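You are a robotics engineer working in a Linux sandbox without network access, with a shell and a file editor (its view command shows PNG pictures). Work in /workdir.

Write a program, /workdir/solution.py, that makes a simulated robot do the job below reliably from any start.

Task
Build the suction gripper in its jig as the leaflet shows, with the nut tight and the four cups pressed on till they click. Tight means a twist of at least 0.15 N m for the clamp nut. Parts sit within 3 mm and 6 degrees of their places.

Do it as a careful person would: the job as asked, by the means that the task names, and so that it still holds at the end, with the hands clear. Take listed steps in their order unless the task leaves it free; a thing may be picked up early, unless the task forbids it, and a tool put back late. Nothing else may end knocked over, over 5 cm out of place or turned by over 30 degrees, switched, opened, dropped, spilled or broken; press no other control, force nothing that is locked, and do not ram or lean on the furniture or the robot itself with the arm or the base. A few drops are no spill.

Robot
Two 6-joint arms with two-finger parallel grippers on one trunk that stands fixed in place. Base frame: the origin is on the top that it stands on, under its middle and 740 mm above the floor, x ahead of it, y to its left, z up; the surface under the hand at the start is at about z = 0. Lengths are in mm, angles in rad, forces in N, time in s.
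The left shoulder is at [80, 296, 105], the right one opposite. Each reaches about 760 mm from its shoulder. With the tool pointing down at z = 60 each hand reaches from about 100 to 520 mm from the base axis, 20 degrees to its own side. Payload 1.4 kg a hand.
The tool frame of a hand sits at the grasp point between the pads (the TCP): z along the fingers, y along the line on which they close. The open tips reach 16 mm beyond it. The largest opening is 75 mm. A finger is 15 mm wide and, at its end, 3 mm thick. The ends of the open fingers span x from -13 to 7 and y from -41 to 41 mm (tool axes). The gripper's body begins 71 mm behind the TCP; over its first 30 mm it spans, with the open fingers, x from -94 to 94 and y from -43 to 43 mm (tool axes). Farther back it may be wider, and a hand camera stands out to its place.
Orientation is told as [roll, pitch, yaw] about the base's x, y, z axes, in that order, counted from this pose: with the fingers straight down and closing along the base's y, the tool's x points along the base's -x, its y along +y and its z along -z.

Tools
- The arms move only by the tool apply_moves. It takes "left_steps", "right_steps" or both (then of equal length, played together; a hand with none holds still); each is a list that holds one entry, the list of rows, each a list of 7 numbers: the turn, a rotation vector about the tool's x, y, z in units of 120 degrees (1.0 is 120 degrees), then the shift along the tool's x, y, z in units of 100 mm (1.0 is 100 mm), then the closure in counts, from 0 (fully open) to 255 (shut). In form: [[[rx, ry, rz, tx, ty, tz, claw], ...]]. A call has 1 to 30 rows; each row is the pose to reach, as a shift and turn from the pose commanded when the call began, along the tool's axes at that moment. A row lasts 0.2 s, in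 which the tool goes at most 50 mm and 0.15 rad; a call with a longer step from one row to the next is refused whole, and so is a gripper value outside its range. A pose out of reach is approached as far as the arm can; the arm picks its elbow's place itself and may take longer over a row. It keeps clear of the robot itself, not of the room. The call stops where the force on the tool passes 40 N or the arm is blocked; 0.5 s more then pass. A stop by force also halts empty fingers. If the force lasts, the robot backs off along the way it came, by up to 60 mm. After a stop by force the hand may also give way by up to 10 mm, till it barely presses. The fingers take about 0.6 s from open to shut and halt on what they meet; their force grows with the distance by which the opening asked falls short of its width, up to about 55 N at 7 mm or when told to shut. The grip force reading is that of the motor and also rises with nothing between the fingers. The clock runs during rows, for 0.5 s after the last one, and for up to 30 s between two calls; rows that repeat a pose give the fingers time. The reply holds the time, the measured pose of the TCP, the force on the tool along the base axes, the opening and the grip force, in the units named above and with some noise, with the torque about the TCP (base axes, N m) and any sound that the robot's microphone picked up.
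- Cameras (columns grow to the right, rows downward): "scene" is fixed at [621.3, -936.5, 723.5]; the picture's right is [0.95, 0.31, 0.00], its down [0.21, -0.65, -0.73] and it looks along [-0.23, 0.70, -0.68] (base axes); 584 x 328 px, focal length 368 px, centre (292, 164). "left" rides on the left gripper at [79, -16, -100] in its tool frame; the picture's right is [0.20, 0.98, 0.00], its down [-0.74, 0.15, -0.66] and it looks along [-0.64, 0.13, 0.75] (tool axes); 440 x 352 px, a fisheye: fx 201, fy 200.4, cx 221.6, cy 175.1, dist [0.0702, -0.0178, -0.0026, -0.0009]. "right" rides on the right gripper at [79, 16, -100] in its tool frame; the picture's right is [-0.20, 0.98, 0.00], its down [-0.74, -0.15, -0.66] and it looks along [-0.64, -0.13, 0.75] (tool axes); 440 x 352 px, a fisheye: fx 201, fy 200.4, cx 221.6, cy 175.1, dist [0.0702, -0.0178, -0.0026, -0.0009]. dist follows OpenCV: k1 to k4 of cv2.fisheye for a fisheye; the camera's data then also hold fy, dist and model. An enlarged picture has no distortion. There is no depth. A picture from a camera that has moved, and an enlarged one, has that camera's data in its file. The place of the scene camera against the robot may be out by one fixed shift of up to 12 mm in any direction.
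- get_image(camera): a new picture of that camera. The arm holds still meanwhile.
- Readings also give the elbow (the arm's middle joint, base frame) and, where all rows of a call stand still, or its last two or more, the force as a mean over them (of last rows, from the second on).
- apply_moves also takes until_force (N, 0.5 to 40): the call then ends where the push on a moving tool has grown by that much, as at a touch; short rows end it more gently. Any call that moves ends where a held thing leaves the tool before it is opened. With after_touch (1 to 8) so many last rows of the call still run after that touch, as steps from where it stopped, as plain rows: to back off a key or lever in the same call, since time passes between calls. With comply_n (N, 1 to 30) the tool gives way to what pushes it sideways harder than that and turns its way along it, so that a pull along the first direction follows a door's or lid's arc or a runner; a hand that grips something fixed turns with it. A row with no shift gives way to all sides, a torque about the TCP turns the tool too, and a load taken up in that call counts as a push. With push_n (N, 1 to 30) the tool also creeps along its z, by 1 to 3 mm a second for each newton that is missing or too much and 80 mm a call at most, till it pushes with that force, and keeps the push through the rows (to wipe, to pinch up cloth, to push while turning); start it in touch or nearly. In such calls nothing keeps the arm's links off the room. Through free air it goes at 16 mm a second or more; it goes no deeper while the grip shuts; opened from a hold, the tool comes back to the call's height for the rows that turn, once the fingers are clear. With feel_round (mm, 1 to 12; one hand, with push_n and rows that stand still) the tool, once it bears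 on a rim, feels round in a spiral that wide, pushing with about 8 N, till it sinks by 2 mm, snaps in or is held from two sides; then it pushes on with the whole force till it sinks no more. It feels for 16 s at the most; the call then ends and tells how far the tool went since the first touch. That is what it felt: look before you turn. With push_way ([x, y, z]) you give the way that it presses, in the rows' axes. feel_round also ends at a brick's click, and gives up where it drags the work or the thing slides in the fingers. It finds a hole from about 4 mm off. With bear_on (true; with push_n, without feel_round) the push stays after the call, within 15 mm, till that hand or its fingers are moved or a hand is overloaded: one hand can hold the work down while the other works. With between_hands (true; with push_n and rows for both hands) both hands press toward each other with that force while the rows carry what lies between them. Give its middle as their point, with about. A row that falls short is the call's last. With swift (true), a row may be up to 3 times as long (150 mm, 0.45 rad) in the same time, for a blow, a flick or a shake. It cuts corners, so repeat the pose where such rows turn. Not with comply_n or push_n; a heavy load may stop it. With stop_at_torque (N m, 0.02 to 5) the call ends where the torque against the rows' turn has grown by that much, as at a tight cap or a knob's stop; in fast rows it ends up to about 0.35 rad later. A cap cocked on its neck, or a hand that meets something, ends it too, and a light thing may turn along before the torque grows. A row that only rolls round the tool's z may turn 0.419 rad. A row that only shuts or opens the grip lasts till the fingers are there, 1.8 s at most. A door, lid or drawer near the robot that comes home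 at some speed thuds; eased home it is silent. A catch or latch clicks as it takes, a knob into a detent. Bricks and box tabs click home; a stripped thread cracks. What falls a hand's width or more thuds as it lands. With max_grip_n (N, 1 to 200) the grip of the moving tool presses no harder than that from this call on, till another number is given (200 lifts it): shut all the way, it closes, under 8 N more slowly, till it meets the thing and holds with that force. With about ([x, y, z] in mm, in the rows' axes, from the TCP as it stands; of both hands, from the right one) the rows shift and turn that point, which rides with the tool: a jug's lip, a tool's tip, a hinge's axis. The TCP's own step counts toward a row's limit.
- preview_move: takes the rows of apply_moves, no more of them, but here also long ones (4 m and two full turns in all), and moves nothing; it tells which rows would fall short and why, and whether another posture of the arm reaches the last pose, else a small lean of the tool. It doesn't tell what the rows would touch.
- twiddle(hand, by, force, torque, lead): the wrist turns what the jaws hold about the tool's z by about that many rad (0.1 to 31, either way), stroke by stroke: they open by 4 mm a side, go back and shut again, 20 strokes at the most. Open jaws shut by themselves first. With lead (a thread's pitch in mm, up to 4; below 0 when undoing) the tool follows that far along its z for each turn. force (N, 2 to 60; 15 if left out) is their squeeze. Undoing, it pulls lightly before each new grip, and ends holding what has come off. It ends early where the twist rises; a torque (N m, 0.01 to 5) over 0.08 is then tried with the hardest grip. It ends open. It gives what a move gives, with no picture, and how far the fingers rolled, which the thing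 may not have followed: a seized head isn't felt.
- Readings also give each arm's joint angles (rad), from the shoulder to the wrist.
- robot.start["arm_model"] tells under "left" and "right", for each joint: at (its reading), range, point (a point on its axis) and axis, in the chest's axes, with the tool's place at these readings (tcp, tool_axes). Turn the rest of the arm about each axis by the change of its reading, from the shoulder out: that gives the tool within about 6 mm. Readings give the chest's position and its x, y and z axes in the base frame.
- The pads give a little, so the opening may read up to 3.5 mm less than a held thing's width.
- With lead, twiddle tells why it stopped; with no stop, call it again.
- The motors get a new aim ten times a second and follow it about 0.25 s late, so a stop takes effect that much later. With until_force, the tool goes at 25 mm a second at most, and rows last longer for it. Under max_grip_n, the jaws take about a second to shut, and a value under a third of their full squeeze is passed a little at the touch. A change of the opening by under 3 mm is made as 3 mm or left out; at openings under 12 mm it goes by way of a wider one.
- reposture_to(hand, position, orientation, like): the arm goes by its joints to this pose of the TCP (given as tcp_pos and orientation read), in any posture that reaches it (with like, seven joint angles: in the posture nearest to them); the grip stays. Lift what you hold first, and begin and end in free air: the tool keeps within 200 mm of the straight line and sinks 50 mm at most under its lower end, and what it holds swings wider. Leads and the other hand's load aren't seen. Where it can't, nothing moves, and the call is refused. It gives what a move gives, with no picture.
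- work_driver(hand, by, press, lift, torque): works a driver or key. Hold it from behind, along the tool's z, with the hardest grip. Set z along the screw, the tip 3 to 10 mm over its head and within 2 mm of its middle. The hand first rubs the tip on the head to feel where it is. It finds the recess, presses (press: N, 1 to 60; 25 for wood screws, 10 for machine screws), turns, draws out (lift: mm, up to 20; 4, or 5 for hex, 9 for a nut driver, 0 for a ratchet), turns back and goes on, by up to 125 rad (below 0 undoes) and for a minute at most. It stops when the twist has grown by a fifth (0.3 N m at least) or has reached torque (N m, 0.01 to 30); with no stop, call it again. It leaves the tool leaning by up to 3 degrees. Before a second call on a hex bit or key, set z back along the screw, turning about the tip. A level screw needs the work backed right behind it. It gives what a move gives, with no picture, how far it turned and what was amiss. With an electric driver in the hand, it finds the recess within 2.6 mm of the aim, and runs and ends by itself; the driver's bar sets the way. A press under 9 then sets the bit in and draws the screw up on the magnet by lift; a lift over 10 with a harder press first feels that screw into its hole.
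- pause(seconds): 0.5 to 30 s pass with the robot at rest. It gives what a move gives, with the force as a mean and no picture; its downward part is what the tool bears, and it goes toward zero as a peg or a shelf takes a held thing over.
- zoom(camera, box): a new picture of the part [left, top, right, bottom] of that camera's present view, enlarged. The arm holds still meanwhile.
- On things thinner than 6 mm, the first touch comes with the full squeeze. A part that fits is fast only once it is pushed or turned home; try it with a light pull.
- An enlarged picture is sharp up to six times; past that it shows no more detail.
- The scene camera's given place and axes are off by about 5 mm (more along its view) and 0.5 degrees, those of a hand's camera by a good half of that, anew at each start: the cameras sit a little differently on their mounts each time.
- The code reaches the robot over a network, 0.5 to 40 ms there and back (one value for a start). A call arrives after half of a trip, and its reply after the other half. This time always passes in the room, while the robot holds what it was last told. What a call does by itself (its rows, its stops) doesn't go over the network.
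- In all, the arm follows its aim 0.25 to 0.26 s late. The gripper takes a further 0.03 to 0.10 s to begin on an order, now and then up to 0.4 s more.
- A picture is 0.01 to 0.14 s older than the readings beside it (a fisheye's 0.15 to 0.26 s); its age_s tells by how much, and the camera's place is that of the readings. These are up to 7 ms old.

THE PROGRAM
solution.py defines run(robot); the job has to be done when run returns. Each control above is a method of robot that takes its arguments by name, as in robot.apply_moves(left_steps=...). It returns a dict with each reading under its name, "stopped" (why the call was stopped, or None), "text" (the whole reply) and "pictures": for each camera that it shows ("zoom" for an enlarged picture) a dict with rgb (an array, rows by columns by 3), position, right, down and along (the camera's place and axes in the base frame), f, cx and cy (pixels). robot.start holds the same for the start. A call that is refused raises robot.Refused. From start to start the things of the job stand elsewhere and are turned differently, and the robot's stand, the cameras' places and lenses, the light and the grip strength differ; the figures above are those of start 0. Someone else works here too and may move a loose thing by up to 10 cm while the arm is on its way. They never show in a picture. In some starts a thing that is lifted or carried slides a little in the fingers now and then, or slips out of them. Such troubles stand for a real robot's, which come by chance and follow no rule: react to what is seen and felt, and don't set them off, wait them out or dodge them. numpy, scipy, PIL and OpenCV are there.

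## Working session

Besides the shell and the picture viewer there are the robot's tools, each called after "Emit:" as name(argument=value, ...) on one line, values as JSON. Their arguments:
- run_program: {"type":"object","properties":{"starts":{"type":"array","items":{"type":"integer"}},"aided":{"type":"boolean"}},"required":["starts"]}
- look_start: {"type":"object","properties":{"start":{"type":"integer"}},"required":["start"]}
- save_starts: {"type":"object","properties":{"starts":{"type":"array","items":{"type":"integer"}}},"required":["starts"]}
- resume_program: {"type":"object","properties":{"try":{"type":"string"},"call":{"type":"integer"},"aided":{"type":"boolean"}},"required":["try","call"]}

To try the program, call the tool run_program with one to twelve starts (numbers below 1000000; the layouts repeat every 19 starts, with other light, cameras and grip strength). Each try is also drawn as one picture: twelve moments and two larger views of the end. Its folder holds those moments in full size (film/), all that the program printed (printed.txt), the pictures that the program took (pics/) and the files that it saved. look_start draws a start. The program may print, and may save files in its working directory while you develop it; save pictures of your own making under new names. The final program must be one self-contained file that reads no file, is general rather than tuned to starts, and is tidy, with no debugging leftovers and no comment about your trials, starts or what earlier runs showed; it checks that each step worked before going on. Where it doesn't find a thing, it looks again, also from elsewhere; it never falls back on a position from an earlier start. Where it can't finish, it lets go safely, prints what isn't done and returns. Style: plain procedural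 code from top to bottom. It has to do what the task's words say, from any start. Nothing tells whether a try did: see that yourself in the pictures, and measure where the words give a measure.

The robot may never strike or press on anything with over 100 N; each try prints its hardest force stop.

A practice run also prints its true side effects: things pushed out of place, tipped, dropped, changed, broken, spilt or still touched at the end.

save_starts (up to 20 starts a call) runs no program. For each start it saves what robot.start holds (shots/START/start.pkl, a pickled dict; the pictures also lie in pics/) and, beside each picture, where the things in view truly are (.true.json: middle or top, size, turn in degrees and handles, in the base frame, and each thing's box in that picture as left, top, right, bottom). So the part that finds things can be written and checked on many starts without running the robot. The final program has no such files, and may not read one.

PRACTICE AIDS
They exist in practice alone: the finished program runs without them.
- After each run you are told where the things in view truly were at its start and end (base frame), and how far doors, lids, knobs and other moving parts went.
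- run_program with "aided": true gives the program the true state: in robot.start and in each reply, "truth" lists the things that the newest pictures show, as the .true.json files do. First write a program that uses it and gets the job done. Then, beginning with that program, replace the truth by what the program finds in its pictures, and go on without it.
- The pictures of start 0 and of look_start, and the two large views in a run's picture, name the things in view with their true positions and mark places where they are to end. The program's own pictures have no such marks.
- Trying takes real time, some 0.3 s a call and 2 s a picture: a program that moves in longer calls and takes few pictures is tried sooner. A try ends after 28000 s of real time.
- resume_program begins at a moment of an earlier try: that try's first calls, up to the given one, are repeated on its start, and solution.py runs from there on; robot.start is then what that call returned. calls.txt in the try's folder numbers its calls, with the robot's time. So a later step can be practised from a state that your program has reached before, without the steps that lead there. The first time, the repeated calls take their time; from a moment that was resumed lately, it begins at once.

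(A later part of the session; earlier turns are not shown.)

```bash
cd /workdir; cat src/35_find.py src/50_survey.py
```

```text
# ----------------------------------------------------------- finding things

HUES = {"red": (-14, 11, 0.5), "orange": (13, 33, 0.5), "brass": (35, 58, 0.42), "green": (61, 170, 0.3), "blue": (195, 230, 0.5)}
ENOUGH = {"light": 0.25, "dark": 0.35, "busy": 0.25}  # how much a thing has to stand out; 0.5 for a colour


def tint_of(rgb, tint):
    """How much each pixel has of a colour, of lightness or of darkness."""
    hue, saturation, value = cv2.split(cv2.cvtColor(rgb.astype(np.float32), cv2.COLOR_RGB2HSV))
    if tint in HUES:
        low, high, least = HUES[tint]
        off = np.abs(wrap(hue - (low + high) / 2, 360)) - (high - low) / 2
        return np.clip(0.5 - off / 4, 0, 1) * np.clip((saturation - least) * 8 + 0.5, 0, 1) * (value > 12)
    return np.log(value + 4) * (-1 if tint == "dark" else 1)


def tint_map(picture, tint, px_per_mm):
    """A picture's map of one tint; "busy" is fine detail, such as print or a spring's wire."""
    blur = 2 ** np.clip(np.round(np.log2(0.6 * px_per_mm) * 2) / 2, -0.5, 2) if tint == "busy" else 0.7
    if (tint, blur) not in picture["tints"]:
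        if tint == "busy":
            light = np.log(picture["planes"][..., 0] + 4)
            detail = np.abs(cv2.GaussianBlur(light, (0, 0), blur) - cv2.GaussianBlur(light, (0, 0), 2.5 * blur))
            values = np.clip(cv2.GaussianBlur(detail, (0, 0), 1.5 * blur) / 0.05, 0, 1)
        else:
            values = tint_of(cv2.GaussianBlur(picture["balanced"], (0, 0), blur), tint)
        picture["tints"][tint, blur] = values.astype(np.float32)
    return picture["tints"][tint, blur]


def open_view(picture, bodies):
    """1 where none of the bodies covers the picture."""
    mask = np.ones(picture["size"][::-1], np.uint8)
    for shape, T in bodies:
        for part in shape:
            corners = moved(inv(picture["pose"]) @ T, part["corners"])
            ahead, behind = corners[corners[:, 2] > 10], corners[corners[:, 2] <= 10]
            a, b = np.repeat(ahead, len(behind), 0), np.tile(behind, (len(ahead), 1))
            corners = np.vstack([ahead, a + (b - a) * (10 - a[:, 2:]) / (b[:, 2:] - a[:, 2:])])
            if len(corners):
                cv2.fillConvexPoly(mask, cv2.convexHull(np.clip(project(picture, corners), -3e4, 3e4).astype(np.int32)), 0)
    return cv2.copyMakeBorder(mask[1:-1, 1:-1], 1, 1, 1, 1, cv2.BORDER_CONSTANT).astype(np.float32)


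def rays_through(picture, uv):
    local = np.concatenate([(uv + 0.5 - [picture["cx"], picture["cy"]]) / picture["f"], np.ones_like(uv[..., :1])], -1)
    return unit(local @ picture["pose"][:3, :3].T)


def at_height(picture, uv, z):
    eye, ray = picture["pose"][:3, 3], rays_through(picture, uv)
    return eye + ray * (z - eye[2]) / ray[..., 2:]


def scale_at(picture, point):
    return picture["f"] / max(moved(inv(picture["pose"]), point)[2], 20)


def blobs(picture, mask, kind, centre, reach, height):
    """Spots at a height over the table where a blob of the kind's tint and size shows, the clearest first."""
    size, tint = KINDS[kind]["size"], KINDS[kind]["tint"]
    step = np.clip(size / 5, 2.5, 6)
    line = np.arange(-reach - 2 * size, reach + 2 * size, step)
    grid = np.stack([*np.meshgrid(centre[0] + line, centre[1] + line), np.full((len(line),) * 2, height)], -1)
    uv = pixels(picture, grid)
    seen = sampled(mask, uv)
    values = sampled(tint_map(picture, tint, scale_at(picture, [*centre[:2], 0])), uv) * seen
    (inner, cover), (outer, wide) = [[cv2.GaussianBlur(m, (0, 0), k * size / step) for m in (values, seen)] for k in (0.45, 1.4)]
    merit = np.where((cover > 0.3) & (norm(grid[..., :2] - centre[:2]) < reach), inner / (cover + 1e-6) - outer / (wide + 1e-6), 0)
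    peaks = (merit == ndimage.maximum_filter(merit, int(1.5 * size / step) | 1)) & (merit > 0.03)
    return grid[peaks][np.argsort(-merit[peaks])]


def slide(picture, mask, kind, T, reach):
    """Slides a thing's silhouette over its map; returns how well it stands out at best, and the pose there."""
    shape, tint = KINDS[kind]["shape"], KINDS[kind]["tint"]
    middle = moved(T, KINDS[kind]["middle"])
    scale = scale_at(picture, middle)
    corners = pixels(picture, moved(T, np.vstack([part["corners"] for part in shape])))
    low, high = corners.min(0), corners.max(0)
    cell = (high - low).max() / 36
    rim, spare = 4, int(np.clip(reach * scale / cell, 2, 40))
    uv = np.stack(np.meshgrid(*[np.arange(a - (rim + spare) * cell, b + (rim + spare) * cell, cell) for a, b in zip(low, high)]), -1)
    rays = rays_through(picture, uv[spare:-spare, spare:-spare])
    depth, colour = cast(picture["pose"][:3, 3], rays.reshape(-1, 3), [(shape, T)])
    body = (depth < 1e8).reshape(rays.shape[:2]).astype(np.uint8)
    around = cv2.dilate(body, np.ones((2 * rim - 1,) * 2, np.uint8)) - body
    if tint != "busy":
        shown = tint_of(colour.reshape(rays.shape), tint)
        body = body * (shown > shown[0, 0] + 0.3)
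    seen = sampled(mask, uv)
    values = sampled(tint_map(picture, tint, scale), uv) * seen
    (inner, cover), (outer, wide) = [[cv2.matchTemplate(m, np.float32(w / max(w.sum(), 1)), cv2.TM_CCORR) for m in (values, seen)]
                                     for w in (body, around)]
    merit = np.where((cover > 0.45) & (wide > 0.3), (inner / (cover + 1e-6) - outer / (wide + 1e-6)) * np.minimum(cover + 0.3, 1), -1)
    row, column = np.unravel_index(merit.argmax(), merit.shape)
    there = at_height(picture, pixels(picture, middle) + (np.array([column, row]) - spare) * cell, middle[2])
    return merit.max(), shift(there - middle) @ T


def find(picture, kind, centre, reach, hiding, rests=(np.eye(4),), most=1, sureness=2.0):
    """The things of a kind within reach of a spot, as (merit, pose), the surest first.

    hiding are the bodies that may cover them; sureness is how well the table's height is known (mm).
    """
    about, mask, found = KINDS[kind], open_view(picture, hiding), []
    height = np.mean([moved(rest, about["middle"])[2] for rest in rests])
    for spot in blobs(picture, mask, kind, np.asarray(centre, float), reach, height)[:3 * most + 3]:
        trials = []
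        for rest in rests:
            folds = about["folds"] if lean_of(rest) < 0.1 else 1
            for yaw in np.arange(0, 2 * np.pi / folds - 0.01, np.pi / 12) if folds else [0]:
                T = turn(2, yaw) @ rest
                T = shift(*(spot - moved(T, about["middle"]))[:2]) @ T
                trials.append(slide(picture, mask, kind, T, 0.8 * about["size"] + 2))
        trials.sort(key=lambda trial: -trial[0])
        fits = []
        for standing, T in trials[:2]:
            if standing > ENOUGH.get(about["tint"], 0.5) and standing > 0.85 * trials[0][0]:
                T, share = settle_on_table(picture, kind, T, hiding, 0.08 * about["size"] + 2, sureness)
                fits.append((share, standing, T))
        if fits:
            share, standing, T = max(fits, key=lambda fit: fit[0])
            if all(norm(T[:2, 3] - other[:2, 3]) > about["size"] for _, _, other in found):
                found.append((share, standing, T))
    return sorted(found, key=lambda f: -f[0])


def settle_on_table(picture, kind, T, hiding, reach, sureness):
    """Fits a thing that rests on a level surface and lies within reach (mm) of T."""
    spread = [2 * reach, 2 * reach, sureness, sureness / 800, sureness / 800, 0.3 if KINDS[kind]["folds"] or lean_of(T) > 0.1 else 1e-4]
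    return fit_kind(picture, kind, T, spread, hiding, reach, shift(moved(T, KINDS[kind]["middle"])))


# ------------------------------------------------------------------ looking

STOCK = {"hub": 1, "stem": 4, "long arm": 1, "short arm": 1, "ejector": 1, "nut": 1, "spring": 4, "cup": 4}
TABLE_MIDDLE, TABLE_REACH = np.array([350.0, 0.0]), 760


def things(kind=None, state=None):
    return [t for t in S["things"] if kind in (None, t["kind"]) and state in (None, t["state"])]


def add_thing(kind, pose, state="loose"):
    S["things"].append(dict(kind=kind, pose=pose, state=state))
    log("add", kind, vector(pose)[:3], np.degrees(yaw_of(pose)))  # dev
    return S["things"][-1]


def on_table(T):
    """The same pose, level and with the table at its proper height."""
    return upright(T[0, 3], T[1, 3], yaw_of(T))


def nearest_twin(kind, T, like):
    """Of the poses in which a thing looks the same as at T, the one nearest to another."""
    spin, folds = yaw_of(inv(T) @ like), KINDS[kind]["folds"]
    return T @ turn(2, spin - wrap(spin, 2 * np.pi / folds) if folds else spin)


def bodies(camera, but=(), margin=None):
    """All that a camera may see, as (shape, pose); with a margin, as hulls that are so much too big."""
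    found = []
    for thing in S["things"]:
        about = KINDS[thing["kind"]]
        if about["shape"] and thing["state"] != "held" and not any(thing is b for b in but):
            found.append((about["shape"] if margin is None else filled(about["hulls"], margin), thing["pose"]))
    for hand in HANDS:
        arm = S[hand]
        found.append((fingers(arm["gap"]), tool_at(hand)) if hand == camera else (filled(arm_hulls(hand), 8), np.eye(4)))
        if arm["load"] and not any(arm["load"] is b for b in but):
            found.append((KINDS[arm["load"]["kind"]]["shape"], tool_at(hand) @ arm["grip"]))
    return found


def peek(hand, points, margin=10.0):
    """An enlarged picture from a hand's camera that takes in the points and so many mm round them."""
    arm = S[hand]
    pose, lens = tool_at(hand) @ arm["lens"], arm["fisheye"]
    local = moved(inv(pose), np.reshape(points, (-1, 3)))
    uv, extra = project(lens, local), (margin * lens["f"] / norm(local))[:, None]
    limit = np.array(lens["size"])
    low, high = np.clip((uv - extra).min(0), 0, limit), np.clip((uv + extra).max(0), 0, limit)
    side = np.clip((high - low).max(), 60, 300)
    corner = np.clip((low + high - side) / 2, 0, limit - side)
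    reply = S["robot"].zoom(camera=hand, box=[int(v) for v in (*corner, *(corner + side))])
    return prepared(reply["pictures"]["zoom"], pose)


def corners_of(kind, T):
    signs = np.array(list(itertools.product((-1, 1), repeat=3)))
    return np.vstack([moved(T @ frame, signs * half) for frame, half, _ in KINDS[kind]["hulls"]])


def scene_picture():
    """The scene camera's view of the table at four times its size, pieced together."""
    whole = prepared(S["robot"].get_image(camera="scene")["pictures"]["scene"])
    width, height = np.array(whole["size"]) // 4
    rgb = cv2.resize(whole["rgb"][:4 * height, :4 * width].astype(np.float32), None, fx=4, fy=4)
    spots = pixels(whole, table_spots(40))
    for i, j in np.unique((spots[inside(whole, spots, 0)] // [width, height]).astype(int).clip(0, 3), axis=0):
        box = [int(v) for v in (i * width, j * height, (i + 1) * width, (j + 1) * height)]
        tile = cv2.resize(S["robot"].zoom(camera="scene", box=box)["pictures"]["zoom"]["rgb"], (4 * width, 4 * height))
        area = rgb[4 * box[1]:4 * box[3], 4 * box[0]:4 * box[2]]
        area[:] = tile * (area.mean((0, 1)) / tile.mean((0, 1)))
    picture = prepared(dict(whole, rgb=rgb, f=4 * whole["f"], cx=4 * whole["cx"], cy=4 * whole["cy"]))
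    return dict(picture, pose=S["scene error"] @ picture["told"])


def table_spots(step):
    """Spots on the table that a hand can reach."""
    spots = np.stack(np.meshgrid(np.arange(-60, 800, step), np.arange(-720, 721, step), 0.0), -1).reshape(-1, 3)
    reach = np.array([norm(spots[:, :2] - S[hand]["base"][:2]) for hand in HANDS]).min(0)
    return spots[(reach > 110) & (reach < 740)]


def parked(hand, swing):
    return np.array([swing * np.sign(S[hand]["base"][1]), -0.45, 1.9, 1.45, 0, 0])


def park_swings(hand):
    """The swings at which an arm can wait, those that hide least from the scene camera first."""
    whole, spots = S["scene"], table_spots(25)
    weight, swings = np.exp(-(norm(spots[:, :2] - [330, 0]) / 350) ** 2), np.array([0.9, 1.2, 1.5, 1.9, 2.3])
    seen = [weight @ sampled(open_view(whole, [(filled(arm_hulls(hand, parked(hand, swing))), np.eye(4))]), pixels(whole, spots))
            for swing in swings]
    return swings[np.argsort(-np.array(seen) / weight.sum() + 0.02 * np.abs(swings - 1.5))]


def draw_back(hand, swing):
    """Folds an arm and swings it aside; nothing on the table has to be known for that."""
    folded = parked(hand, swing)
    return follow(hand, spaced(hand, [S[hand]["links"], np.r_[S[hand]["links"][0], folded[1:]], folded], 38, 0.115), 75)


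def find_jig_and_leaflet():
    """Finds both in the scene camera's view, and levels that camera by the jig. Returns the picture."""
    for choice in range(4):
        for hand in HANDS:
            draw_back(hand, park_swings(hand)[choice])
        picture = scene_picture()
        if not things("jig"):
            found = find(picture, "jig", TABLE_MIDDLE, 450, bodies("scene", margin=8), sureness=12)
            log("jig", [f[:2] for f in found])  # dev
            if found and found[0][0] > 0.6:
                seen = fit_pose([picture], KINDS["jig"]["shape"], found[0][2], [5, 5, 8, 0.006, 0.006, 0.02], bodies("scene"))[0]
                jig = on_table(shift(0.5 * (at_height(picture, pixels(picture, seen[:3, 3]), 0) - seen[:3, 3])) @ seen)
                S["scene error"] = jig @ inv(seen)
                picture["pose"] = S["scene error"] @ picture["told"]
                S["jig"] = add_thing("jig", jig, "fixed")
        if things("jig") and not things("leaflet"):
            find_leaflet(picture)
        if things("leaflet"):
            break
    return picture


def find_leaflet(picture):
    hiding = bodies("scene", margin=8)
    mask, shape, fits = open_view(picture, hiding), KINDS["leaflet"]["shape"], []
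    for spot in blobs(picture, mask, "leaflet", TABLE_MIDDLE, TABLE_REACH, KINDS["leaflet"]["middle"][2])[:2]:
        facing = np.arctan2(spot[1], spot[0]) - np.pi / 2
        trials = [slide(picture, mask, "leaflet", upright(spot[0], spot[1], facing + yaw) @ shift(0, 26), 120)
                  for yaw in np.arange(-1.2, 1.21, 0.12)]
        for standing, T in sorted(trials, key=lambda trial: -trial[0])[:5]:
            for nudge in (-20, 0, 20):
                P, share = settle_on_table(picture, "leaflet", T @ shift(0, nudge), hiding, 25, 2)
                fits.append((share + slide(picture, mask, "leaflet", P, 0)[0], P))
    merit, T = max(fits, key=lambda fit: fit[0], default=(0, None))
    log("leaflet", merit, np.round(sorted([f[0] for f in fits])[::-1], 2))  # dev
    if merit > 0.65:
        add_thing("leaflet", on_table(T), "fixed")
        along = nearest_twin("jig", S["jig"]["pose"], T)
        add_thing("wall", upright(T[0, 3], T[1, 3], yaw_of(along)) @ shift(0, 110), "fixed")


def find_tray(picture, hiding):
    mask = open_view(picture, hiding)
    for spot in blobs(picture, mask, "tray", TABLE_MIDDLE, TABLE_REACH, KINDS["tray"]["middle"][2])[:1]:
        standing, T = slide(picture, mask, "tray", upright(*spot[:2]), 30)
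        if standing > 0.5:
            add_thing("tray", on_table(T), "fixed")


def sight_jig(hand, sighting, reach):
    """Measures the jig in a picture from a hand's camera; returns whether it was seen well."""
    arm, jig, shape = S[hand], S["jig"]["pose"], KINDS["jig"]["shape"]
    tool = tool_at(hand, sighting["q"] + sighting["slack"] * arm["play"])
    picture, hiding, T = dict(sighting["picture"], pose=tool @ arm["lens"]), [(fingers(75), tool)], jig
    if reach > 15:
        found = find(picture, "jig", jig[:2, 3], 3 * reach, hiding, sureness=15)
        T = nearest_twin("jig", found[0][2], jig) if found else jig
    px = max(min(reach, 15) * scale_at(picture, T[:3, 3]), 6)
    T, share, count, doubt = fit_pose([picture], shape, T, [20, 20, 20, 0.1, 0.1, 0.1], hiding, np.geomspace(px, 2.5, 5))
    log("sight jig", hand, round(share, 2), count, round(picture["f"]), vector(inv(jig) @ T) * [1, 1, 1, 1000, 1000, 1000], np.sqrt(np.diag(doubt)) * [1, 1, 1, 1000, 1000, 1000])  # dev
    if share < 0.85: show("jig", picture, [(shape, T)], hiding)  # dev
    doubt = 10 * doubt + np.diag(np.square([0.3] * 3 + [0.001] * 3))
    sighting.update(seen=inv(picture["pose"]) @ T, weight=np.linalg.cholesky(inv(doubt)))
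    return share > 0.7 and count > 60


def jig_views(hand, count):
    """Arm angles, as unlike as may be, from which the hand's camera has a good view of the jig."""
    jig, arm = S["jig"]["pose"], S[hand]
    bearing = np.arctan2(*(jig[:2, 3] - arm["base"][:2])[::-1])
    angles = S["dice"].uniform([-0.7, -0.5, 0.7, 0, -0.6, -1.5], [0.7, 1.2, 2.2, 1.45, 0.6, 1.5], (30000, 6)) + [bearing, 0, 0, 0, 0, 0]
    tools = tool_at(hand, angles)
    marks = moved(jig, [[x, y, 23] for x in (-120, 0, 120) for y in (-82, 0, 82)])
    sight = (marks - (tools @ arm["lens"])[:, None, :3, 3])
    local = sight @ tools[:, :3, :3]
    ahead, aside = np.arctan2(-local[..., 0], local[..., 2]), np.arctan2(np.abs(local[..., 1]), norm(local[..., ::2]))
    shown = ((ahead > 0) & (ahead < 0.6) & (aside < 0.6)).mean(1)
    far = max(300, norm(jig[:2, 3] - arm["base"][:2]) - 170)
    good = (shown > 0.6) & (norm(sight[:, 4]) < far) & (unit(sight[:, 4])[:, 2] < -0.55) & (tools[:, 2, 2] < -0.65)
    room, lowest = clearance(tools[good], gripper_balls(hand, 75), obstacles(hand), 60)
    angles, shown = angles[good][(room > 55) & (lowest > 110)], shown[good][(room > 55) & (lowest > 110)]
    log("views", len(angles))  # dev
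    distance = norm((tool_at(hand, angles) @ arm["lens"])[:, :3, 3] - jig[:3, 3])
    views = [angles[np.argmax(shown + distance / 400 - 0.1 * norm(angles[:, 4:]))]] if len(angles) else []
    while 0 < len(views) < count:
        views.append(angles[np.argmax(norm((angles[:, None] - views) * [2, 1.5, 1.5, 1.5, 1.5, 0.7]).min(1))])
    return views


def learn_lens(hand, pictures):
    """Finds how a hand's camera truly sits, from its view of the open fingers."""
    arm = S[hand]
    own, shape, lens = [dict(picture, pose=arm["told lens"]) for picture in pictures], fingers(75), arm["told lens"]
    spread = [4, 4, 8, 0.005, 0.005, 0.005]
    fits = [fit_pose(own[:2], shape, np.eye(4), spread, (), (20, 10, 5, 2.5), lens, [x, 0, z, 0, 0, 0], 60)
            for x, z in itertools.product((-4, 0, 4), (-8, 0, 8))]
    start = vector(inv(lens) @ max(fits, key=lambda fit: fit[1])[0] @ lens)
    T, share, _, _ = fit_pose(own, shape, np.eye(4), spread, (), (5, 3, 2.5), lens, start, 150)
    log("lens", hand, np.round([f[1] for f in fits], 2), share, vector(T) * [1, 1, 1, 1000, 1000, 1000])  # dev
    show("lens", own[0], [(fingers(75), T)], [])  # dev
    arm["lens"] = inv(T) @ arm["told lens"]
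    adopt(hand, arm["errors"])


def calibrate(hand, count):
    """Learns an arm's errors from views of the jig. Returns the good sightings."""
    arm, views, sightings, good, close_ups = S[hand], jig_views(hand, count), [], [], []
    while views:
        view = views.pop(np.argmin(norm(np.array(views) - arm["links"])) if sightings else 0)
        if not travel(hand, view, 75):
            continue
        reach = 40 if len(good) < 2 else 15
        sightings.append(dict(q=arm["q"], slack=arm["slack"], picture=peek(hand, corners_of("jig", S["jig"]["pose"]), reach)))
        if len(close_ups) < 4:
            close_ups.append(peek(hand, moved(tool_at(hand), [[0, 45, 10], [0, -45, 10]])))
        if sight_jig(hand, sightings[-1], reach):
            good.append(sightings[-1])
            learn_errors(hand, good)
    if good:
        learn_lens(hand, close_ups)
        good = [sighting for sighting in sightings if sight_jig(hand, sighting, 6)]
    if len(good) > 2:
        learn_errors(hand, good)
        log(hand, "errors", arm["errors"][:6] * 1000, arm["play"], arm["errors"][12:] * ([1] * 3 + [1000] * 3 + [1] * 3 + [1000] * 3), "rms", S["rms"], len(good))  # dev
    return good


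def label_side(sightings):
    """Turns the jig's axes, if need be, so that its label lies toward -x."""
    patch, ink = np.stack(np.meshgrid(np.arange(-108, -35, 0.5), np.arange(-74, -54, 0.5), 23.0), -1)[:, :, 0], np.zeros(2)
    for sighting, side in itertools.product(sightings, (0, 1)):
        picture = sighting["picture"]
        uv = project(picture, moved(sighting["seen"] @ turn(2, side * np.pi), patch))
        light = sampled(np.log(picture["planes"][..., 0] + 4), uv)
        detail = np.abs(light - cv2.GaussianBlur(light, (0, 0), 4)) * inside(picture, uv)
        ink[side] += np.minimum(detail, 0.05).mean()
    log("label", ink * 1000)  # dev
    S["jig"]["pose"] = S["jig"]["pose"] @ turn(2, np.pi * ink.argmax())


def missing():
    return [kind for kind, count in STOCK.items() if len(things(kind)) < count]


def take_stock(camera, picture, centre, reach):
    """Adds the missing parts that a picture shows."""
    if not things("tray"):
        find_tray(picture, bodies(camera, margin=4))
    for kind in sorted(missing(), key=lambda kind: KINDS[kind]["tint"] not in HUES):
        lacking = STOCK[kind] - len(things(kind))
        found = find(picture, kind, centre, reach, bodies(camera, margin=2), most=lacking, sureness=3)
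        log("stock", camera, kind, [(round(float(a), 2), round(float(b), 2), *T[:2, 3].round().astype(int).tolist()) for a, b, T in found])  # dev
        for share, _, T in found:
            if share > 0.6 and len(things(kind)) < STOCK[kind] and is_free(kind, T):
                add_thing(kind, on_table(T))


def is_free(kind, T):
    """Whether a thing could stand there, beside all else that is known."""
    centre = moved(T, KINDS[kind]["middle"])[None]
    return all(distances(centre, one)[0] > 5 for one in thing_hulls() + arm_hulls("left")[:2] + arm_hulls("right")[:2])


def lookouts(hand):
    """Arm angles from which a hand's camera overlooks a patch of the table, each with the middle of that patch."""
    base, found = S[hand]["base"], []
    for swing, reach in itertools.product(np.arange(-2.0, 2.01, 0.25), (210, 330, 450)):
        T = upright(base[0], base[1], swing) @ shift(reach, 0, 170) @ turn(1, -0.25 - 0.3 * (reach > 400)) @ DOWN
        q, camera = angles_for(hand, T), T @ S[hand]["lens"]
        ray = T[:3, :3] @ [-0.25, 0, 1]
        if in_range(q):
            found.append((q, T, camera[:3, 3] - ray * camera[2, 3] / ray[2]))
    room, _ = clearance(np.array([T for _, T, _ in found]), gripper_balls(hand, 75), obstacles(hand), 50)
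    return [(hand, q, middle) for (q, _, middle), free in zip(found, room) if free > 40]


def search():
    """Looks over the table with the hands' cameras, from one place after another, until no part is missing."""
    spots = table_spots(25)
    worth = np.exp(-(norm(spots[:, :2] - [300, 0]) / 330) ** 2)
    for thing in things(state="fixed"):
        for T, half, rounding in KINDS[thing["kind"]]["hulls"]:
            worth[distances(spots + [0, 0, 10], (thing["pose"] @ T, half, rounding)) < 10] = 0
    for _ in range(24):
        if not missing():
            break
        choices = [view for hand in HANDS for view in lookouts(hand)]
        hand, q, middle = max(choices, key=lambda view: worth[norm(spots - view[2]) < 130].sum() * (1.3 if view[0] == S["working"] else 1))
        worth[norm(spots - middle) < 130] *= 0.15
        if make_room(hand) and travel(hand, q, 75):
            picture = peek(hand, middle, 150)
            log("search", hand, middle, missing())  # dev
            take_stock(hand, picture, middle[:2], 220)
    return not missing()


def make_room(hand):
    """Parks the other arm before this one sets to work."""
    other = HANDS[1 - HANDS.index(hand)]
    S["working"] = hand
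    return norm(S[other]["links"] - S[other]["rest"]) < 0.2 or travel(other, S[other]["rest"], 75)


def begin(robot):
    S.update(robot=robot, things=[], heard="", working=None, dice=np.random.default_rng(0),
             scene=prepared(robot.start["pictures"]["scene"]))
    S["scene error"] = np.eye(4)
    S["count"] = 0  # dev
    for hand in HANDS:
        shoulder = robot.start["arm_model"][hand]["point"]
        base = np.array([*shoulder[0][:2], robot.start["chest position"][2]])
        S[hand] = dict(base=base, slack=np.zeros(6), play=np.ones(6), claw=0, load=None,
                       fisheye=prepared(robot.start["pictures"][hand]))
    note(robot.start)
    for hand in HANDS:
        arm = S[hand]
        arm["lens"] = arm["told lens"] = inv(forward(hand, arm["q"])) @ arm["fisheye"]["told"]
        adopt(hand, np.zeros(len(DOUBT)))
    for hand in HANDS:
        S[hand]["rest"] = parked(hand, park_swings(hand)[0])
        reset_aim(hand)
    add_thing("mast", np.eye(4), "fixed")


def survey():
    """Finds all things and learns both arms' errors. Returns what stands in the way of the job, if anything."""
    picture = find_jig_and_leaflet()
    if not things("leaflet"):
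        return "the jig or the leaflet was not found"
    take_stock("scene", picture, TABLE_MIDDLE, TABLE_REACH)
    S["main"] = min(HANDS, key=lambda hand: norm(S["jig"]["pose"][:2, 3] - S[hand]["base"][:2]))
    for hand in sorted(HANDS, key=lambda hand: hand == S["main"]):
        make_room(hand)
        sightings = calibrate(hand, 10 if hand == S["main"] else 7)
        if len(sightings) < 3:
            return "the %s arm could not be measured against the jig" % hand
    label_side(sightings)
    search()
```

```bash
cd /workdir; cat src/60_plan.py src/70_handle.py src/80_job.py; cat dev/debug.py dev/t_a.py; cat build.py
```

```text
# ------------------------------------------------------- choosing how to hold

PAD = np.array([-0.5, 0, 7.0])  # the middle of the pads' grip, in the tool's axes
ALL_ROUND = np.radians(np.arange(0, 360, 15))
TILTS = np.radians([0, 12, 24, 35, 45, 52])

# width: between the pads; holds: the points to grip; headings: where the fingers' back edges may point;
# entry: how far above its seat a part first meets what takes it; keys: the points that have to meet their mates.
GRIPS = {
    "hub": dict(width=14, holds=[(0, 0, 42)], headings=ALL_ROUND, entry=12, keys=[(25, 25, 0), (-25, -25, 0)]),
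    "stem": dict(width=10, holds=[(0, 0, 42)], headings=ALL_ROUND, entry=12, keys=[(0, 0, 0)]),
    "long arm": dict(width=24, holds=[(-23, 0, 13), (23, 0, 13)], headings=[0, np.pi], entry=49, keys=[(95, 0, 0), (-95, 0, 0)]),
    "short arm": dict(width=24, holds=[(0, y, 13) for y in (-32, -26, 26, 32)], headings=[np.pi / 2, -np.pi / 2], entry=49,
                      keys=[(0, 60, 0), (0, -60, 0)]),
    "ejector": dict(width=48, holds=[(0, 0, 14)], headings=[0, np.pi], entry=31, keys=[(0, 17, 0), (0, -17, 0)]),
    "nut": dict(width=30, holds=[(0, 0, 13)], headings=ALL_ROUND, entry=9, keys=[(0, 0, 0)]),
    "spring": dict(width=16, holds=[(0, 0, 15)], headings=ALL_ROUND, entry=33, keys=[(0, 0, 0)]),
    "cup": dict(width=40, holds=[(0, 0, 22)], headings=ALL_ROUND, entry=8, keys=[(0, 0, 0)]),
}


def wide_gap(kind):
    return min(GRIPS[kind]["width"] + 24, 75)


def narrow_gap(kind):
    return GRIPS[kind]["width"] + 9


def grasps(kind):
    """Tool poses in a part's axes, as (class, turn about the part's axis), and how awkward each class is.

    A round part is held alike from all sides, so one class has them all.
    """
    about, poses, awkward = GRIPS[kind], [], []
    groups = [[heading] for heading in about["headings"]] if KINDS[kind]["folds"] else [about["headings"]]
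    for hold, tilt, headings in itertools.product(about["holds"], TILTS, groups):
        poses.append(shift(*hold) @ turn(2, headings) @ turn(1, -tilt) @ DOWN @ shift(-PAD))
        awkward.append(((tilt - 0.21) / 0.3) ** 2 + norm(np.array(hold[:2])) / 30)
    return np.array(poses), np.array(awkward)


def effort(hand, tools, gap, hulls, rise):
    """How hard it is to put the open gripper at each pose, coming from rise (mm) above; inf where it can't be done."""
    flat = tools.reshape(-1, 4, 4)
    q, cost = angles_for(hand, flat), np.full(len(flat), np.inf)
    able = np.flatnonzero(in_range(q, 0.02) & in_range(angles_for(hand, shift(0, 0, rise) @ flat)) & (flat[:, 2, 2] < -0.4))
    if len(able):
        balls = gripper_balls(hand, gap)
        room, lowest = clearance(flat[able], balls, hulls, 20.0)
        room = np.minimum(room, clearance(shift(0, 0, 25) @ flat[able], balls, hulls, 20.0)[0])
        strain = 1.5 * q[able, 4] ** 2 + 0.15 * q[able, 5] ** 2 + 3 * np.maximum(1 - q[able, 2], 0) + 2 * np.maximum(q[able, 2] - 2.3, 0)
        cost[able] = np.where((room > 1.5) & (lowest > 1.2), strain + 5 * np.exp(-room / 5), np.inf)
    return cost.reshape(tools.shape[:-2])


def twins(kind, T):
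    """All the poses in which a part is the same as at T."""
    folds = KINDS[kind]["folds"]
    return T @ turn(2, np.arange(folds) * 2 * np.pi / folds if folds else ALL_ROUND)


def resting_places(thing, count):
    """Poses on free parts of the table at which a part can be set down for a new grip."""
    jig, hulls = S["jig"]["pose"], thing_hulls([thing]) + arm_hulls("left")[:2] + arm_hulls("right")[:2]
    table = things("wall")[0]["pose"]
    spots = np.c_[S["dice"].uniform([60, -560, -np.pi], [520, 560, np.pi], (40 * count, 3))]
    poses = np.array([upright(*spot) for spot in spots])
    local = moved(inv(table), poses[:, :3, 3])
    reach = norm(poses[:, :2, 3] - S[S["main"]]["base"][:2])
    poses = poses[(local[:, 1] > -740) & (np.abs(local[:, 0] - moved(inv(table), jig[:3, 3])[0]) < 480) & (reach > 170) & (reach < 500)]
    room, _ = clearance(poses, load_balls(thing["kind"], np.eye(4)), hulls, 40.0)
    poses, room = poses[room > 14], room[room > 14]
    return poses[:count], 2 * np.exp(-room[:count] / 20)


def plan(thing, seat):
    """The first step of the best way to bring a part to its seat, by way of the table if need be.

    Returns the hand, the tool's pose on the part, and where to set it down (None for the seat); or None.
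    """
    kind, main = thing["kind"], S["main"]
    tools, awkward = grasps(kind)
    hulls = {hand: obstacles(hand, [thing], other_parked=True) for hand in HANDS}
    seats = twins(kind, seat) if KINDS[kind]["folds"] else seat[None]
    seating = effort(main, seats[:, None, None] @ tools, narrow_gap(kind), hulls[main], GRIPS[kind]["entry"] + 12).min((0, 2)) + awkward
    taking = {hand: effort(hand, thing["pose"] @ tools, wide_gap(kind), hulls[hand], 10) for hand in HANDS}
    onward, places = {hand: np.where(hand == main, seating, np.inf) for hand in HANDS}, {hand: [None] * len(tools) for hand in HANDS}
    if (taking[main].min(1) + seating).min() > 5:
        poses, tight = resting_places(thing, 60 if KINDS[kind]["folds"] else 25)
        resting = {hand: effort(hand, poses[:, None, None] @ tools, wide_gap(kind), hulls[hand], 10).min(2) for hand in HANDS}
        for _ in range(3 if len(poses) else 0):
            rest = np.min([(resting[hand] + onward[hand]).min(1) for hand in HANDS], axis=0) + tight + 3
            for hand in HANDS:
                through = resting[hand] + rest[:, None] + 0.3 * awkward
                for k in np.flatnonzero(through.min(0) < onward[hand]):
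                    onward[hand][k], places[hand][k] = through[:, k].min(), poses[through[:, k].argmin()]
    totals = {hand: taking[hand] + onward[hand][:, None] for hand in HANDS}
    hand = min(HANDS, key=lambda hand: totals[hand].min())
    k, side = np.unravel_index(totals[hand].argmin(), totals[hand].shape)
    log("plan", kind, thing["pose"][:2, 3], hand, "cost", round(totals[hand].min(), 1), "tilt", round(np.degrees(np.pi - lean_of(tools[k, side]))), "to", None if places[hand][k] is None else places[hand][k][:2, 3])  # dev
    return (hand, tools[k, side], places[hand][k]) if totals[hand].min() < np.inf else None


# ------------------------------------------------------------ handling parts

def middle_of(thing):
    return moved(thing["pose"], KINDS[thing["kind"]]["middle"])


def rest_of(T):
    """How a thing at T rests on the table, wherever that is."""
    return shift(-T[0, 3], -T[1, 3]) @ T


def relocate(hand, picture, thing, reach):
    """Fits a loose part near where it was last seen; returns whether it is there."""
    kind, hiding = thing["kind"], bodies(hand, but=[thing])
    standing, T = slide(picture, open_view(picture, hiding), kind, thing["pose"], reach)
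    T, share = settle_on_table(picture, kind, T, hiding, 0.03 * KINDS[kind]["size"] + 2, 1.0)
    log("   relocate", kind, round(float(standing), 2), round(float(share), 2), T[:3, 3] - thing["pose"][:3, 3], round(wrap(yaw_of(T) - yaw_of(thing["pose"])), 3), round(picture["f"]))  # dev
    if reach > 20 or share < 0.6: show(kind, picture, [(KINDS[kind]["shape"], T)], hiding)  # dev
    if share > 0.55:
        thing["pose"] = T
    return share > 0.55


def review(hand, target):
    """Checks the part under the hand and those round it, which may have been moved. Returns whether it was found."""
    picture = peek(hand, middle_of(target), 140)
    for thing in sorted(things(state="loose"), key=lambda thing: norm(middle_of(thing) - middle_of(target))):
        kind, old = thing["kind"], thing["pose"]
        marks = pixels(picture, corners_of(kind, old))
        shown = sampled(open_view(picture, bodies(hand, but=[thing])), marks).mean() > 0.6
        if thing is target or (shown and norm(middle_of(thing) - middle_of(target)) < 130):
            if not relocate(hand, picture, thing, 18):
                found = find(picture, kind, old[:2, 3], 125, bodies(hand, but=[thing], margin=2), sureness=2)
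                log("   lost", kind, [(round(float(a), 2), T[:2, 3] - old[:2, 3]) for a, _, T in found])  # dev
                if found and found[0][0] > 0.6:
                    thing["pose"] = found[0][2]
                elif thing is target:
                    return False
    return True


def holding(hand):
    arm = S[hand]
    return arm["load"] is not None and abs(arm["gap"] + 1.5 - GRIPS[arm["load"]["kind"]]["width"]) < 5


def set_gap(hand, gap):
    send(hand, [S[hand]["q"]] * 2, gap)


def rise(hand, height, gap=None):
    return glide(hand, above(hand, tool_at(hand), height), gap)


def pick(hand, thing, grasp):
    """Takes a loose part with the tool at grasp, in the part's axes. Returns whether it is held."""
    arm, kind, known = S[hand], thing["kind"], thing["pose"]
    T = known @ grasp
    if not (make_room(hand) and travel(hand, angles_for(hand, above(hand, T, 108 - T[2, 3])), wide_gap(kind))):
        return False
    if not (review(hand, thing) and relocate(hand, peek(hand, corners_of(kind, thing["pose"]), 8), thing, 21)):
        S["things"] = [other for other in S["things"] if other is not thing]
        return False
    thing["pose"] = nearest_twin(kind, thing["pose"], known)
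    T = thing["pose"] @ grasp
    if norm(T[:2, 3] - (known @ grasp)[:2, 3]) > 25 or effort(hand, T, wide_gap(kind), obstacles(hand, [thing]), 10) == np.inf:
        return False
    glide(hand, above(hand, T, 108 - T[2, 3]))
    glide(hand, above(hand, T, 3))
    settle(hand, T, 1.2, rounds=4)
    seen = inv(tool_at(hand)) @ thing["pose"]
    set_gap(hand, 0)
    arm.update(load=thing, grip=squared(kind, inv(tool_at(hand)) @ thing["pose"]))
    thing["state"] = "held"
    log("   closed", arm["gap"], milli(seen @ grasp), milli(arm["grip"] @ grasp))  # dev
    if holding(hand):
        rise(hand, 40)
    if not holding(hand):
        log("   NOT HELD", arm["gap"])  # dev
        arm["load"], thing["state"] = None, "loose"
        set_gap(hand, wide_gap(kind))
        rise(hand, 60)
    return holding(hand)


def squared(kind, grip):
    """A part's pose in the tool's axes after the pads have centred it and turned it square to themselves."""
    own = moved(inv(grip), PAD)
    closing = grip[1, :3] * [1, 1, 0]
    if len(GRIPS[kind]["headings"]) == 2:
        closing = np.round(closing)
    closing = unit(closing)
    pivot = moved(grip, own - closing * (own @ closing))
    R = motion([0, 0, 0, *np.cross(grip[:3, :3] @ closing, [0, 1, 0])])
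    return shift(pivot * [1, 0, 1]) @ R @ shift(-pivot) @ grip


def let_go(hand, state, pose):
    """Opens the fingers and lifts them clear of the part, which is now at pose."""
    arm, thing = S[hand], S[hand]["load"]
    set_gap(hand, narrow_gap(thing["kind"]))
    arm["load"] = None
    thing.update(state=state, pose=pose)
    rise(hand, max(corners_of(thing["kind"], pose)[:, 2].max() + 32 - tool_at(hand)[2, 3], 25))


def best_twin(hand, T, gap, rise):
    """Of the poses like T for the held part, the one that suits the arm best."""
    arm = S[hand]
    poses = twins(arm["load"]["kind"], T)
    cost = effort(hand, poses @ inv(arm["grip"]), gap, obstacles(hand), rise)
    return poses[cost.argmin()] if cost.min() < np.inf else None


def put(hand, place):
    """Sets the held part down on the table."""
    arm, kind = S[hand], S[hand]["load"]["kind"]
    twin = best_twin(hand, place, wide_gap(kind), 10)
    T = (place if twin is None else twin) @ inv(arm["grip"])
    if not travel(hand, angles_for(hand, above(hand, T, 60))):
        return False
    glide(hand, above(hand, T, 4))
    glide(hand, shift(0, 0, -2) @ T, step=3)
    log("   put", milli(inv(T @ arm["grip"]) @ tool_at(hand) @ arm["grip"]))  # dev
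    let_go(hand, "loose", on_table(tool_at(hand) @ arm["grip"]))
    return True


def built_shape():
    jig = S["jig"]["pose"]
    return KINDS["jig"]["shape"] + [part for thing in things(state="built") if thing["kind"] != "spring"
                                    for part in placed(KINDS[thing["kind"]]["shape"], inv(jig) @ thing["pose"])]


def aim_at(hand, seat):
    """Measures the held part and the jig in one picture. Returns the seat as this arm now sees it, or None."""
    arm, kind, jig = S[hand], S[hand]["load"]["kind"], S["jig"]["pose"]
    tool = tool_at(hand)
    picture = peek(hand, np.vstack([corners_of(kind, tool @ arm["grip"]), moved(seat, GRIPS[kind]["keys"])]), 14)
    hiding = bodies(hand, but=[arm["load"]])
    T, share = fit_kind(picture, kind, tool @ arm["grip"], [2, 1, 1, 0.015, 0.03, 0.02], hiding, 3, tool @ shift(PAD))
    log("   in hand", round(float(share), 2), milli(inv(shift(PAD)) @ inv(tool) @ T @ inv(arm["grip"]) @ shift(PAD)), round(picture["f"]))  # dev
    if share > 0.5:
        arm["grip"] = inv(tool) @ (nearest_twin(kind, T, tool @ arm["grip"]))
    hiding = bodies(hand, but=[S["jig"], *things(state="built")])
    px = 3 * scale_at(picture, seat[:3, 3])
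    seen, share, count, _ = fit_pose([picture], built_shape(), jig, [2, 2, 0.7, 0.003, 0.003, 0.006], hiding,
                                     np.geomspace(max(px, 4), max(px / 5, 2.5), 4), shift(seat[:3, 3]))
    log("   jig", round(float(share), 2), count, milli(inv(shift(seat[:3, 3])) @ seen @ inv(jig) @ shift(seat[:3, 3])))  # dev
    show("aim " + kind, picture, [(built_shape(), seen), (KINDS[kind]["shape"], T)], [(fingers(arm["gap"]), tool)])  # dev
    return seen @ inv(jig) @ seat if share > 0.4 and count > 15 else seat


def over(hand, seat):
    """Where the held part is, in the axes of its seat."""
    return inv(seat) @ tool_at(hand) @ S[hand]["grip"]


def sink(hand, depth, press=0.0):
    """Lowers the tool by the shoulder alone, so that no other joint slips."""
    arm = S[hand]
    step = np.array([0, -1, 0, 0, 0, 0]) / jacobian(hand, arm["q"])[2, 1]
    path = np.linspace(arm["q"], arm["q"] + depth * step, 2 + int(depth / 3))[1:] + (LAG + PLAY) * [0, 1, 0, 0, 0, 0]
    return send(hand, [*path, path[-1] + press * step, path[-1] + press * step, path[-1] - LAG * [0, 1, 0, 0, 0, 0]])


def insert(hand, seat):
    """Lowers the held part into its seat. Returns the seat as the arm sees it, if the part is home."""
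    arm, kind = S[hand], S[hand]["load"]["kind"]
    entry = GRIPS[kind]["entry"]
    seat = best_twin(hand, seat, narrow_gap(kind), entry + 12)
    if seat is None or not travel(hand, angles_for(hand, above(hand, shift(0, 0, entry) @ seat @ inv(arm["grip"]), 30))):
        return None
    glide(hand, shift(0, 0, entry + 9) @ seat @ inv(arm["grip"]))
    for attempt in range(4):
        seen = aim_at(hand, seat)
        meeting = angles_for(hand, shift(0, 0, entry - 1) @ seen @ inv(arm["grip"]))
        hover = tool_at(hand, meeting + np.array([0, 5, 0, 0, 0, 0]) / jacobian(hand, meeting)[2, 1])
        settle(hand, hover, 0.7, moved(arm["grip"], GRIPS[kind]["keys"]))
        log("   hover", milli(over(hand, seen)), arm["force"])  # dev
        sink(hand, over(hand, seen)[2, 3] - entry + 7)
        log("   sunk", milli(over(hand, seen)), arm["force"])  # dev
        if over(hand, seen)[2, 3] < entry - 3:
            glide(hand, shift(0, 0, -3) @ seen @ inv(arm["grip"]), step=4)
            log("   down", milli(over(hand, seen)), arm["force"])  # dev
            if over(hand, seen)[2, 3] < 2:
                return seen
        glide(hand, shift(0, 0, entry + 9) @ seen @ inv(arm["grip"]), step=6)
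    return None


# ------------------------------------------------------------------ the job

def seats():
    """Each part's place in the jig, in the leaflet's order; of two like places, the farther one comes first."""
    jig, base = S["jig"]["pose"], S[S["main"]]["base"]
    posts = sorted(SEATS, key=lambda xy: -norm(moved(jig, [*xy, 0]) - base))
    order = [("hub", 0, 0, FLOOR), *[("stem", x, y, FLOOR) for x, y in posts], ("long arm", 0, 0, 33), ("short arm", 0, 0, 33),
             ("ejector", 0, 0, 49), ("nut", 0, 0, 71), *[("spring", x, y, 49) for x, y in posts], *[("cup", x, y, 74) for x, y in posts]]
    return [(kind, jig @ shift(x, y, z)) for kind, x, y, z in order]


def bring(kind, seat):
    """Brings one part to its seat. Returns whether it is there."""
    for _ in range(10):
        if not things(kind, "loose"):
            search()
        loose = sorted(things(kind, "loose"), key=lambda thing: norm(thing["pose"][:2, 3] - S[S["main"]]["base"][:2]))
        thing, step = next(((thing, step) for thing in loose for step in [plan(thing, seat)] if step), (None, None))
        if step is None:
            return False
        hand, grasp, place = step
        if not pick(hand, thing, grasp):
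            continue
        checkpoint("held " + kind)  # dev
        if place is not None:
            put(hand, place)
        elif insert(hand, seat) is not None:
            let_go(hand, "built", seat)
            return True
        else:
            return False
    return False


np.set_printoptions(precision=2, suppress=True, linewidth=250)
import time, pickle
T0 = time.time()
def log(*a):
    with open("log.txt", "a") as f:
        print("%4.0f %4.0f #%d" % (time.time() - T0, S.get("t", 0), S.get("calls", 0)), *a, file=f)
def show(name, p, drawn, others=()):
    im = (255 * (np.clip(p["rgb"], 0, 255) / 255.) ** 0.65).astype(np.uint8)
    for i, (sh, T) in enumerate(drawn):
        pts, n, ch = outline(p, sh, T, list(others) + [b for j, b in enumerate(drawn) if j != i], 400)
        if not len(pts): continue
        uv = pixels(p, moved(T, pts)); off, st = matches(p, uv, n, ch, 2.5)
        for u, o, s in zip(uv, off, st):
            cv2.circle(im, tuple((u * 16).round().astype(int)), 13, (0, 255, 0) if abs(o) < 1.2 and s > 1.8 else (255, 0, 255), -1, cv2.LINE_AA, 4)
    cv2.putText(im, "#%d %s" % (S.get("calls", 0), name), (4, 14), 0, .5, (255, 255, 0))
    cv2.imwrite("v%04d_%s.jpg" % (S.get("calls", 0), name.replace(" ", "_")), im[..., ::-1])
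def data(*a):
    with open("data.pkl", "ab") as f: pickle.dump((S.get("calls", 0),) + a, f)
def milli(T): return vector(T) * [1, 1, 1, 1000, 1000, 1000]
def resume(robot, file):
    S.update(pickle.load(open(file, "rb"))); S["robot"] = Counted(robot)
def checkpoint(name):
    pickle.dump({k: v for k, v in S.items() if k != "robot"}, open("state_%04d.pkl" % S.get("calls", 0), "wb"))
    log("checkpoint", name)
class Counted:
    def __init__(self, robot): self.robot = robot; self.start = robot.start; self.Refused = robot.Refused
    def __getattr__(self, name):
        def call(**k):
            r = getattr(self.robot, name)(**k)
            S["calls"] = S.get("calls", 0) + 1
            if name in ("zoom", "get_image"):
                self.n = self.__dict__.get("n", 0) + 1
                light = {k: ({a: b for a, b in v.items() if a != "fisheye"} if k in HANDS else v) for k, v in S.items() if k not in ("robot", "scene", "heard")}
                pickle.dump((self.n, light), open("meta_%04d.pkl" % S["calls"], "wb"))
            return r
        return call
def run(robot):
    begin(Counted(robot))
    print(survey(), missing())
    for n, (kind, seat) in enumerate(seats()[:8]):
        checkpoint("before %d %s" % (n, kind))
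        if not bring(kind, seat):
            print("failed", n, kind); break
    checkpoint("end")
import glob,sys,re
mode=sys.argv[1] if len(sys.argv)>1 else 'dev'
text=''.join(open(f).read() for f in sorted(glob.glob('/workdir/src/*.py')))
if mode=='final':
    text=''.join(l for l in text.splitlines(True) if not l.rstrip().endswith('# dev'))
else:
    text+=open('/workdir/dev/debug.py').read()
    for f in sys.argv[2:]: text+='\n\n'+open(f).read()
compile(text,'solution.py','exec')
open('/workdir/solution.py','w').write(text)
print(len(text.splitlines()),'lines')
```

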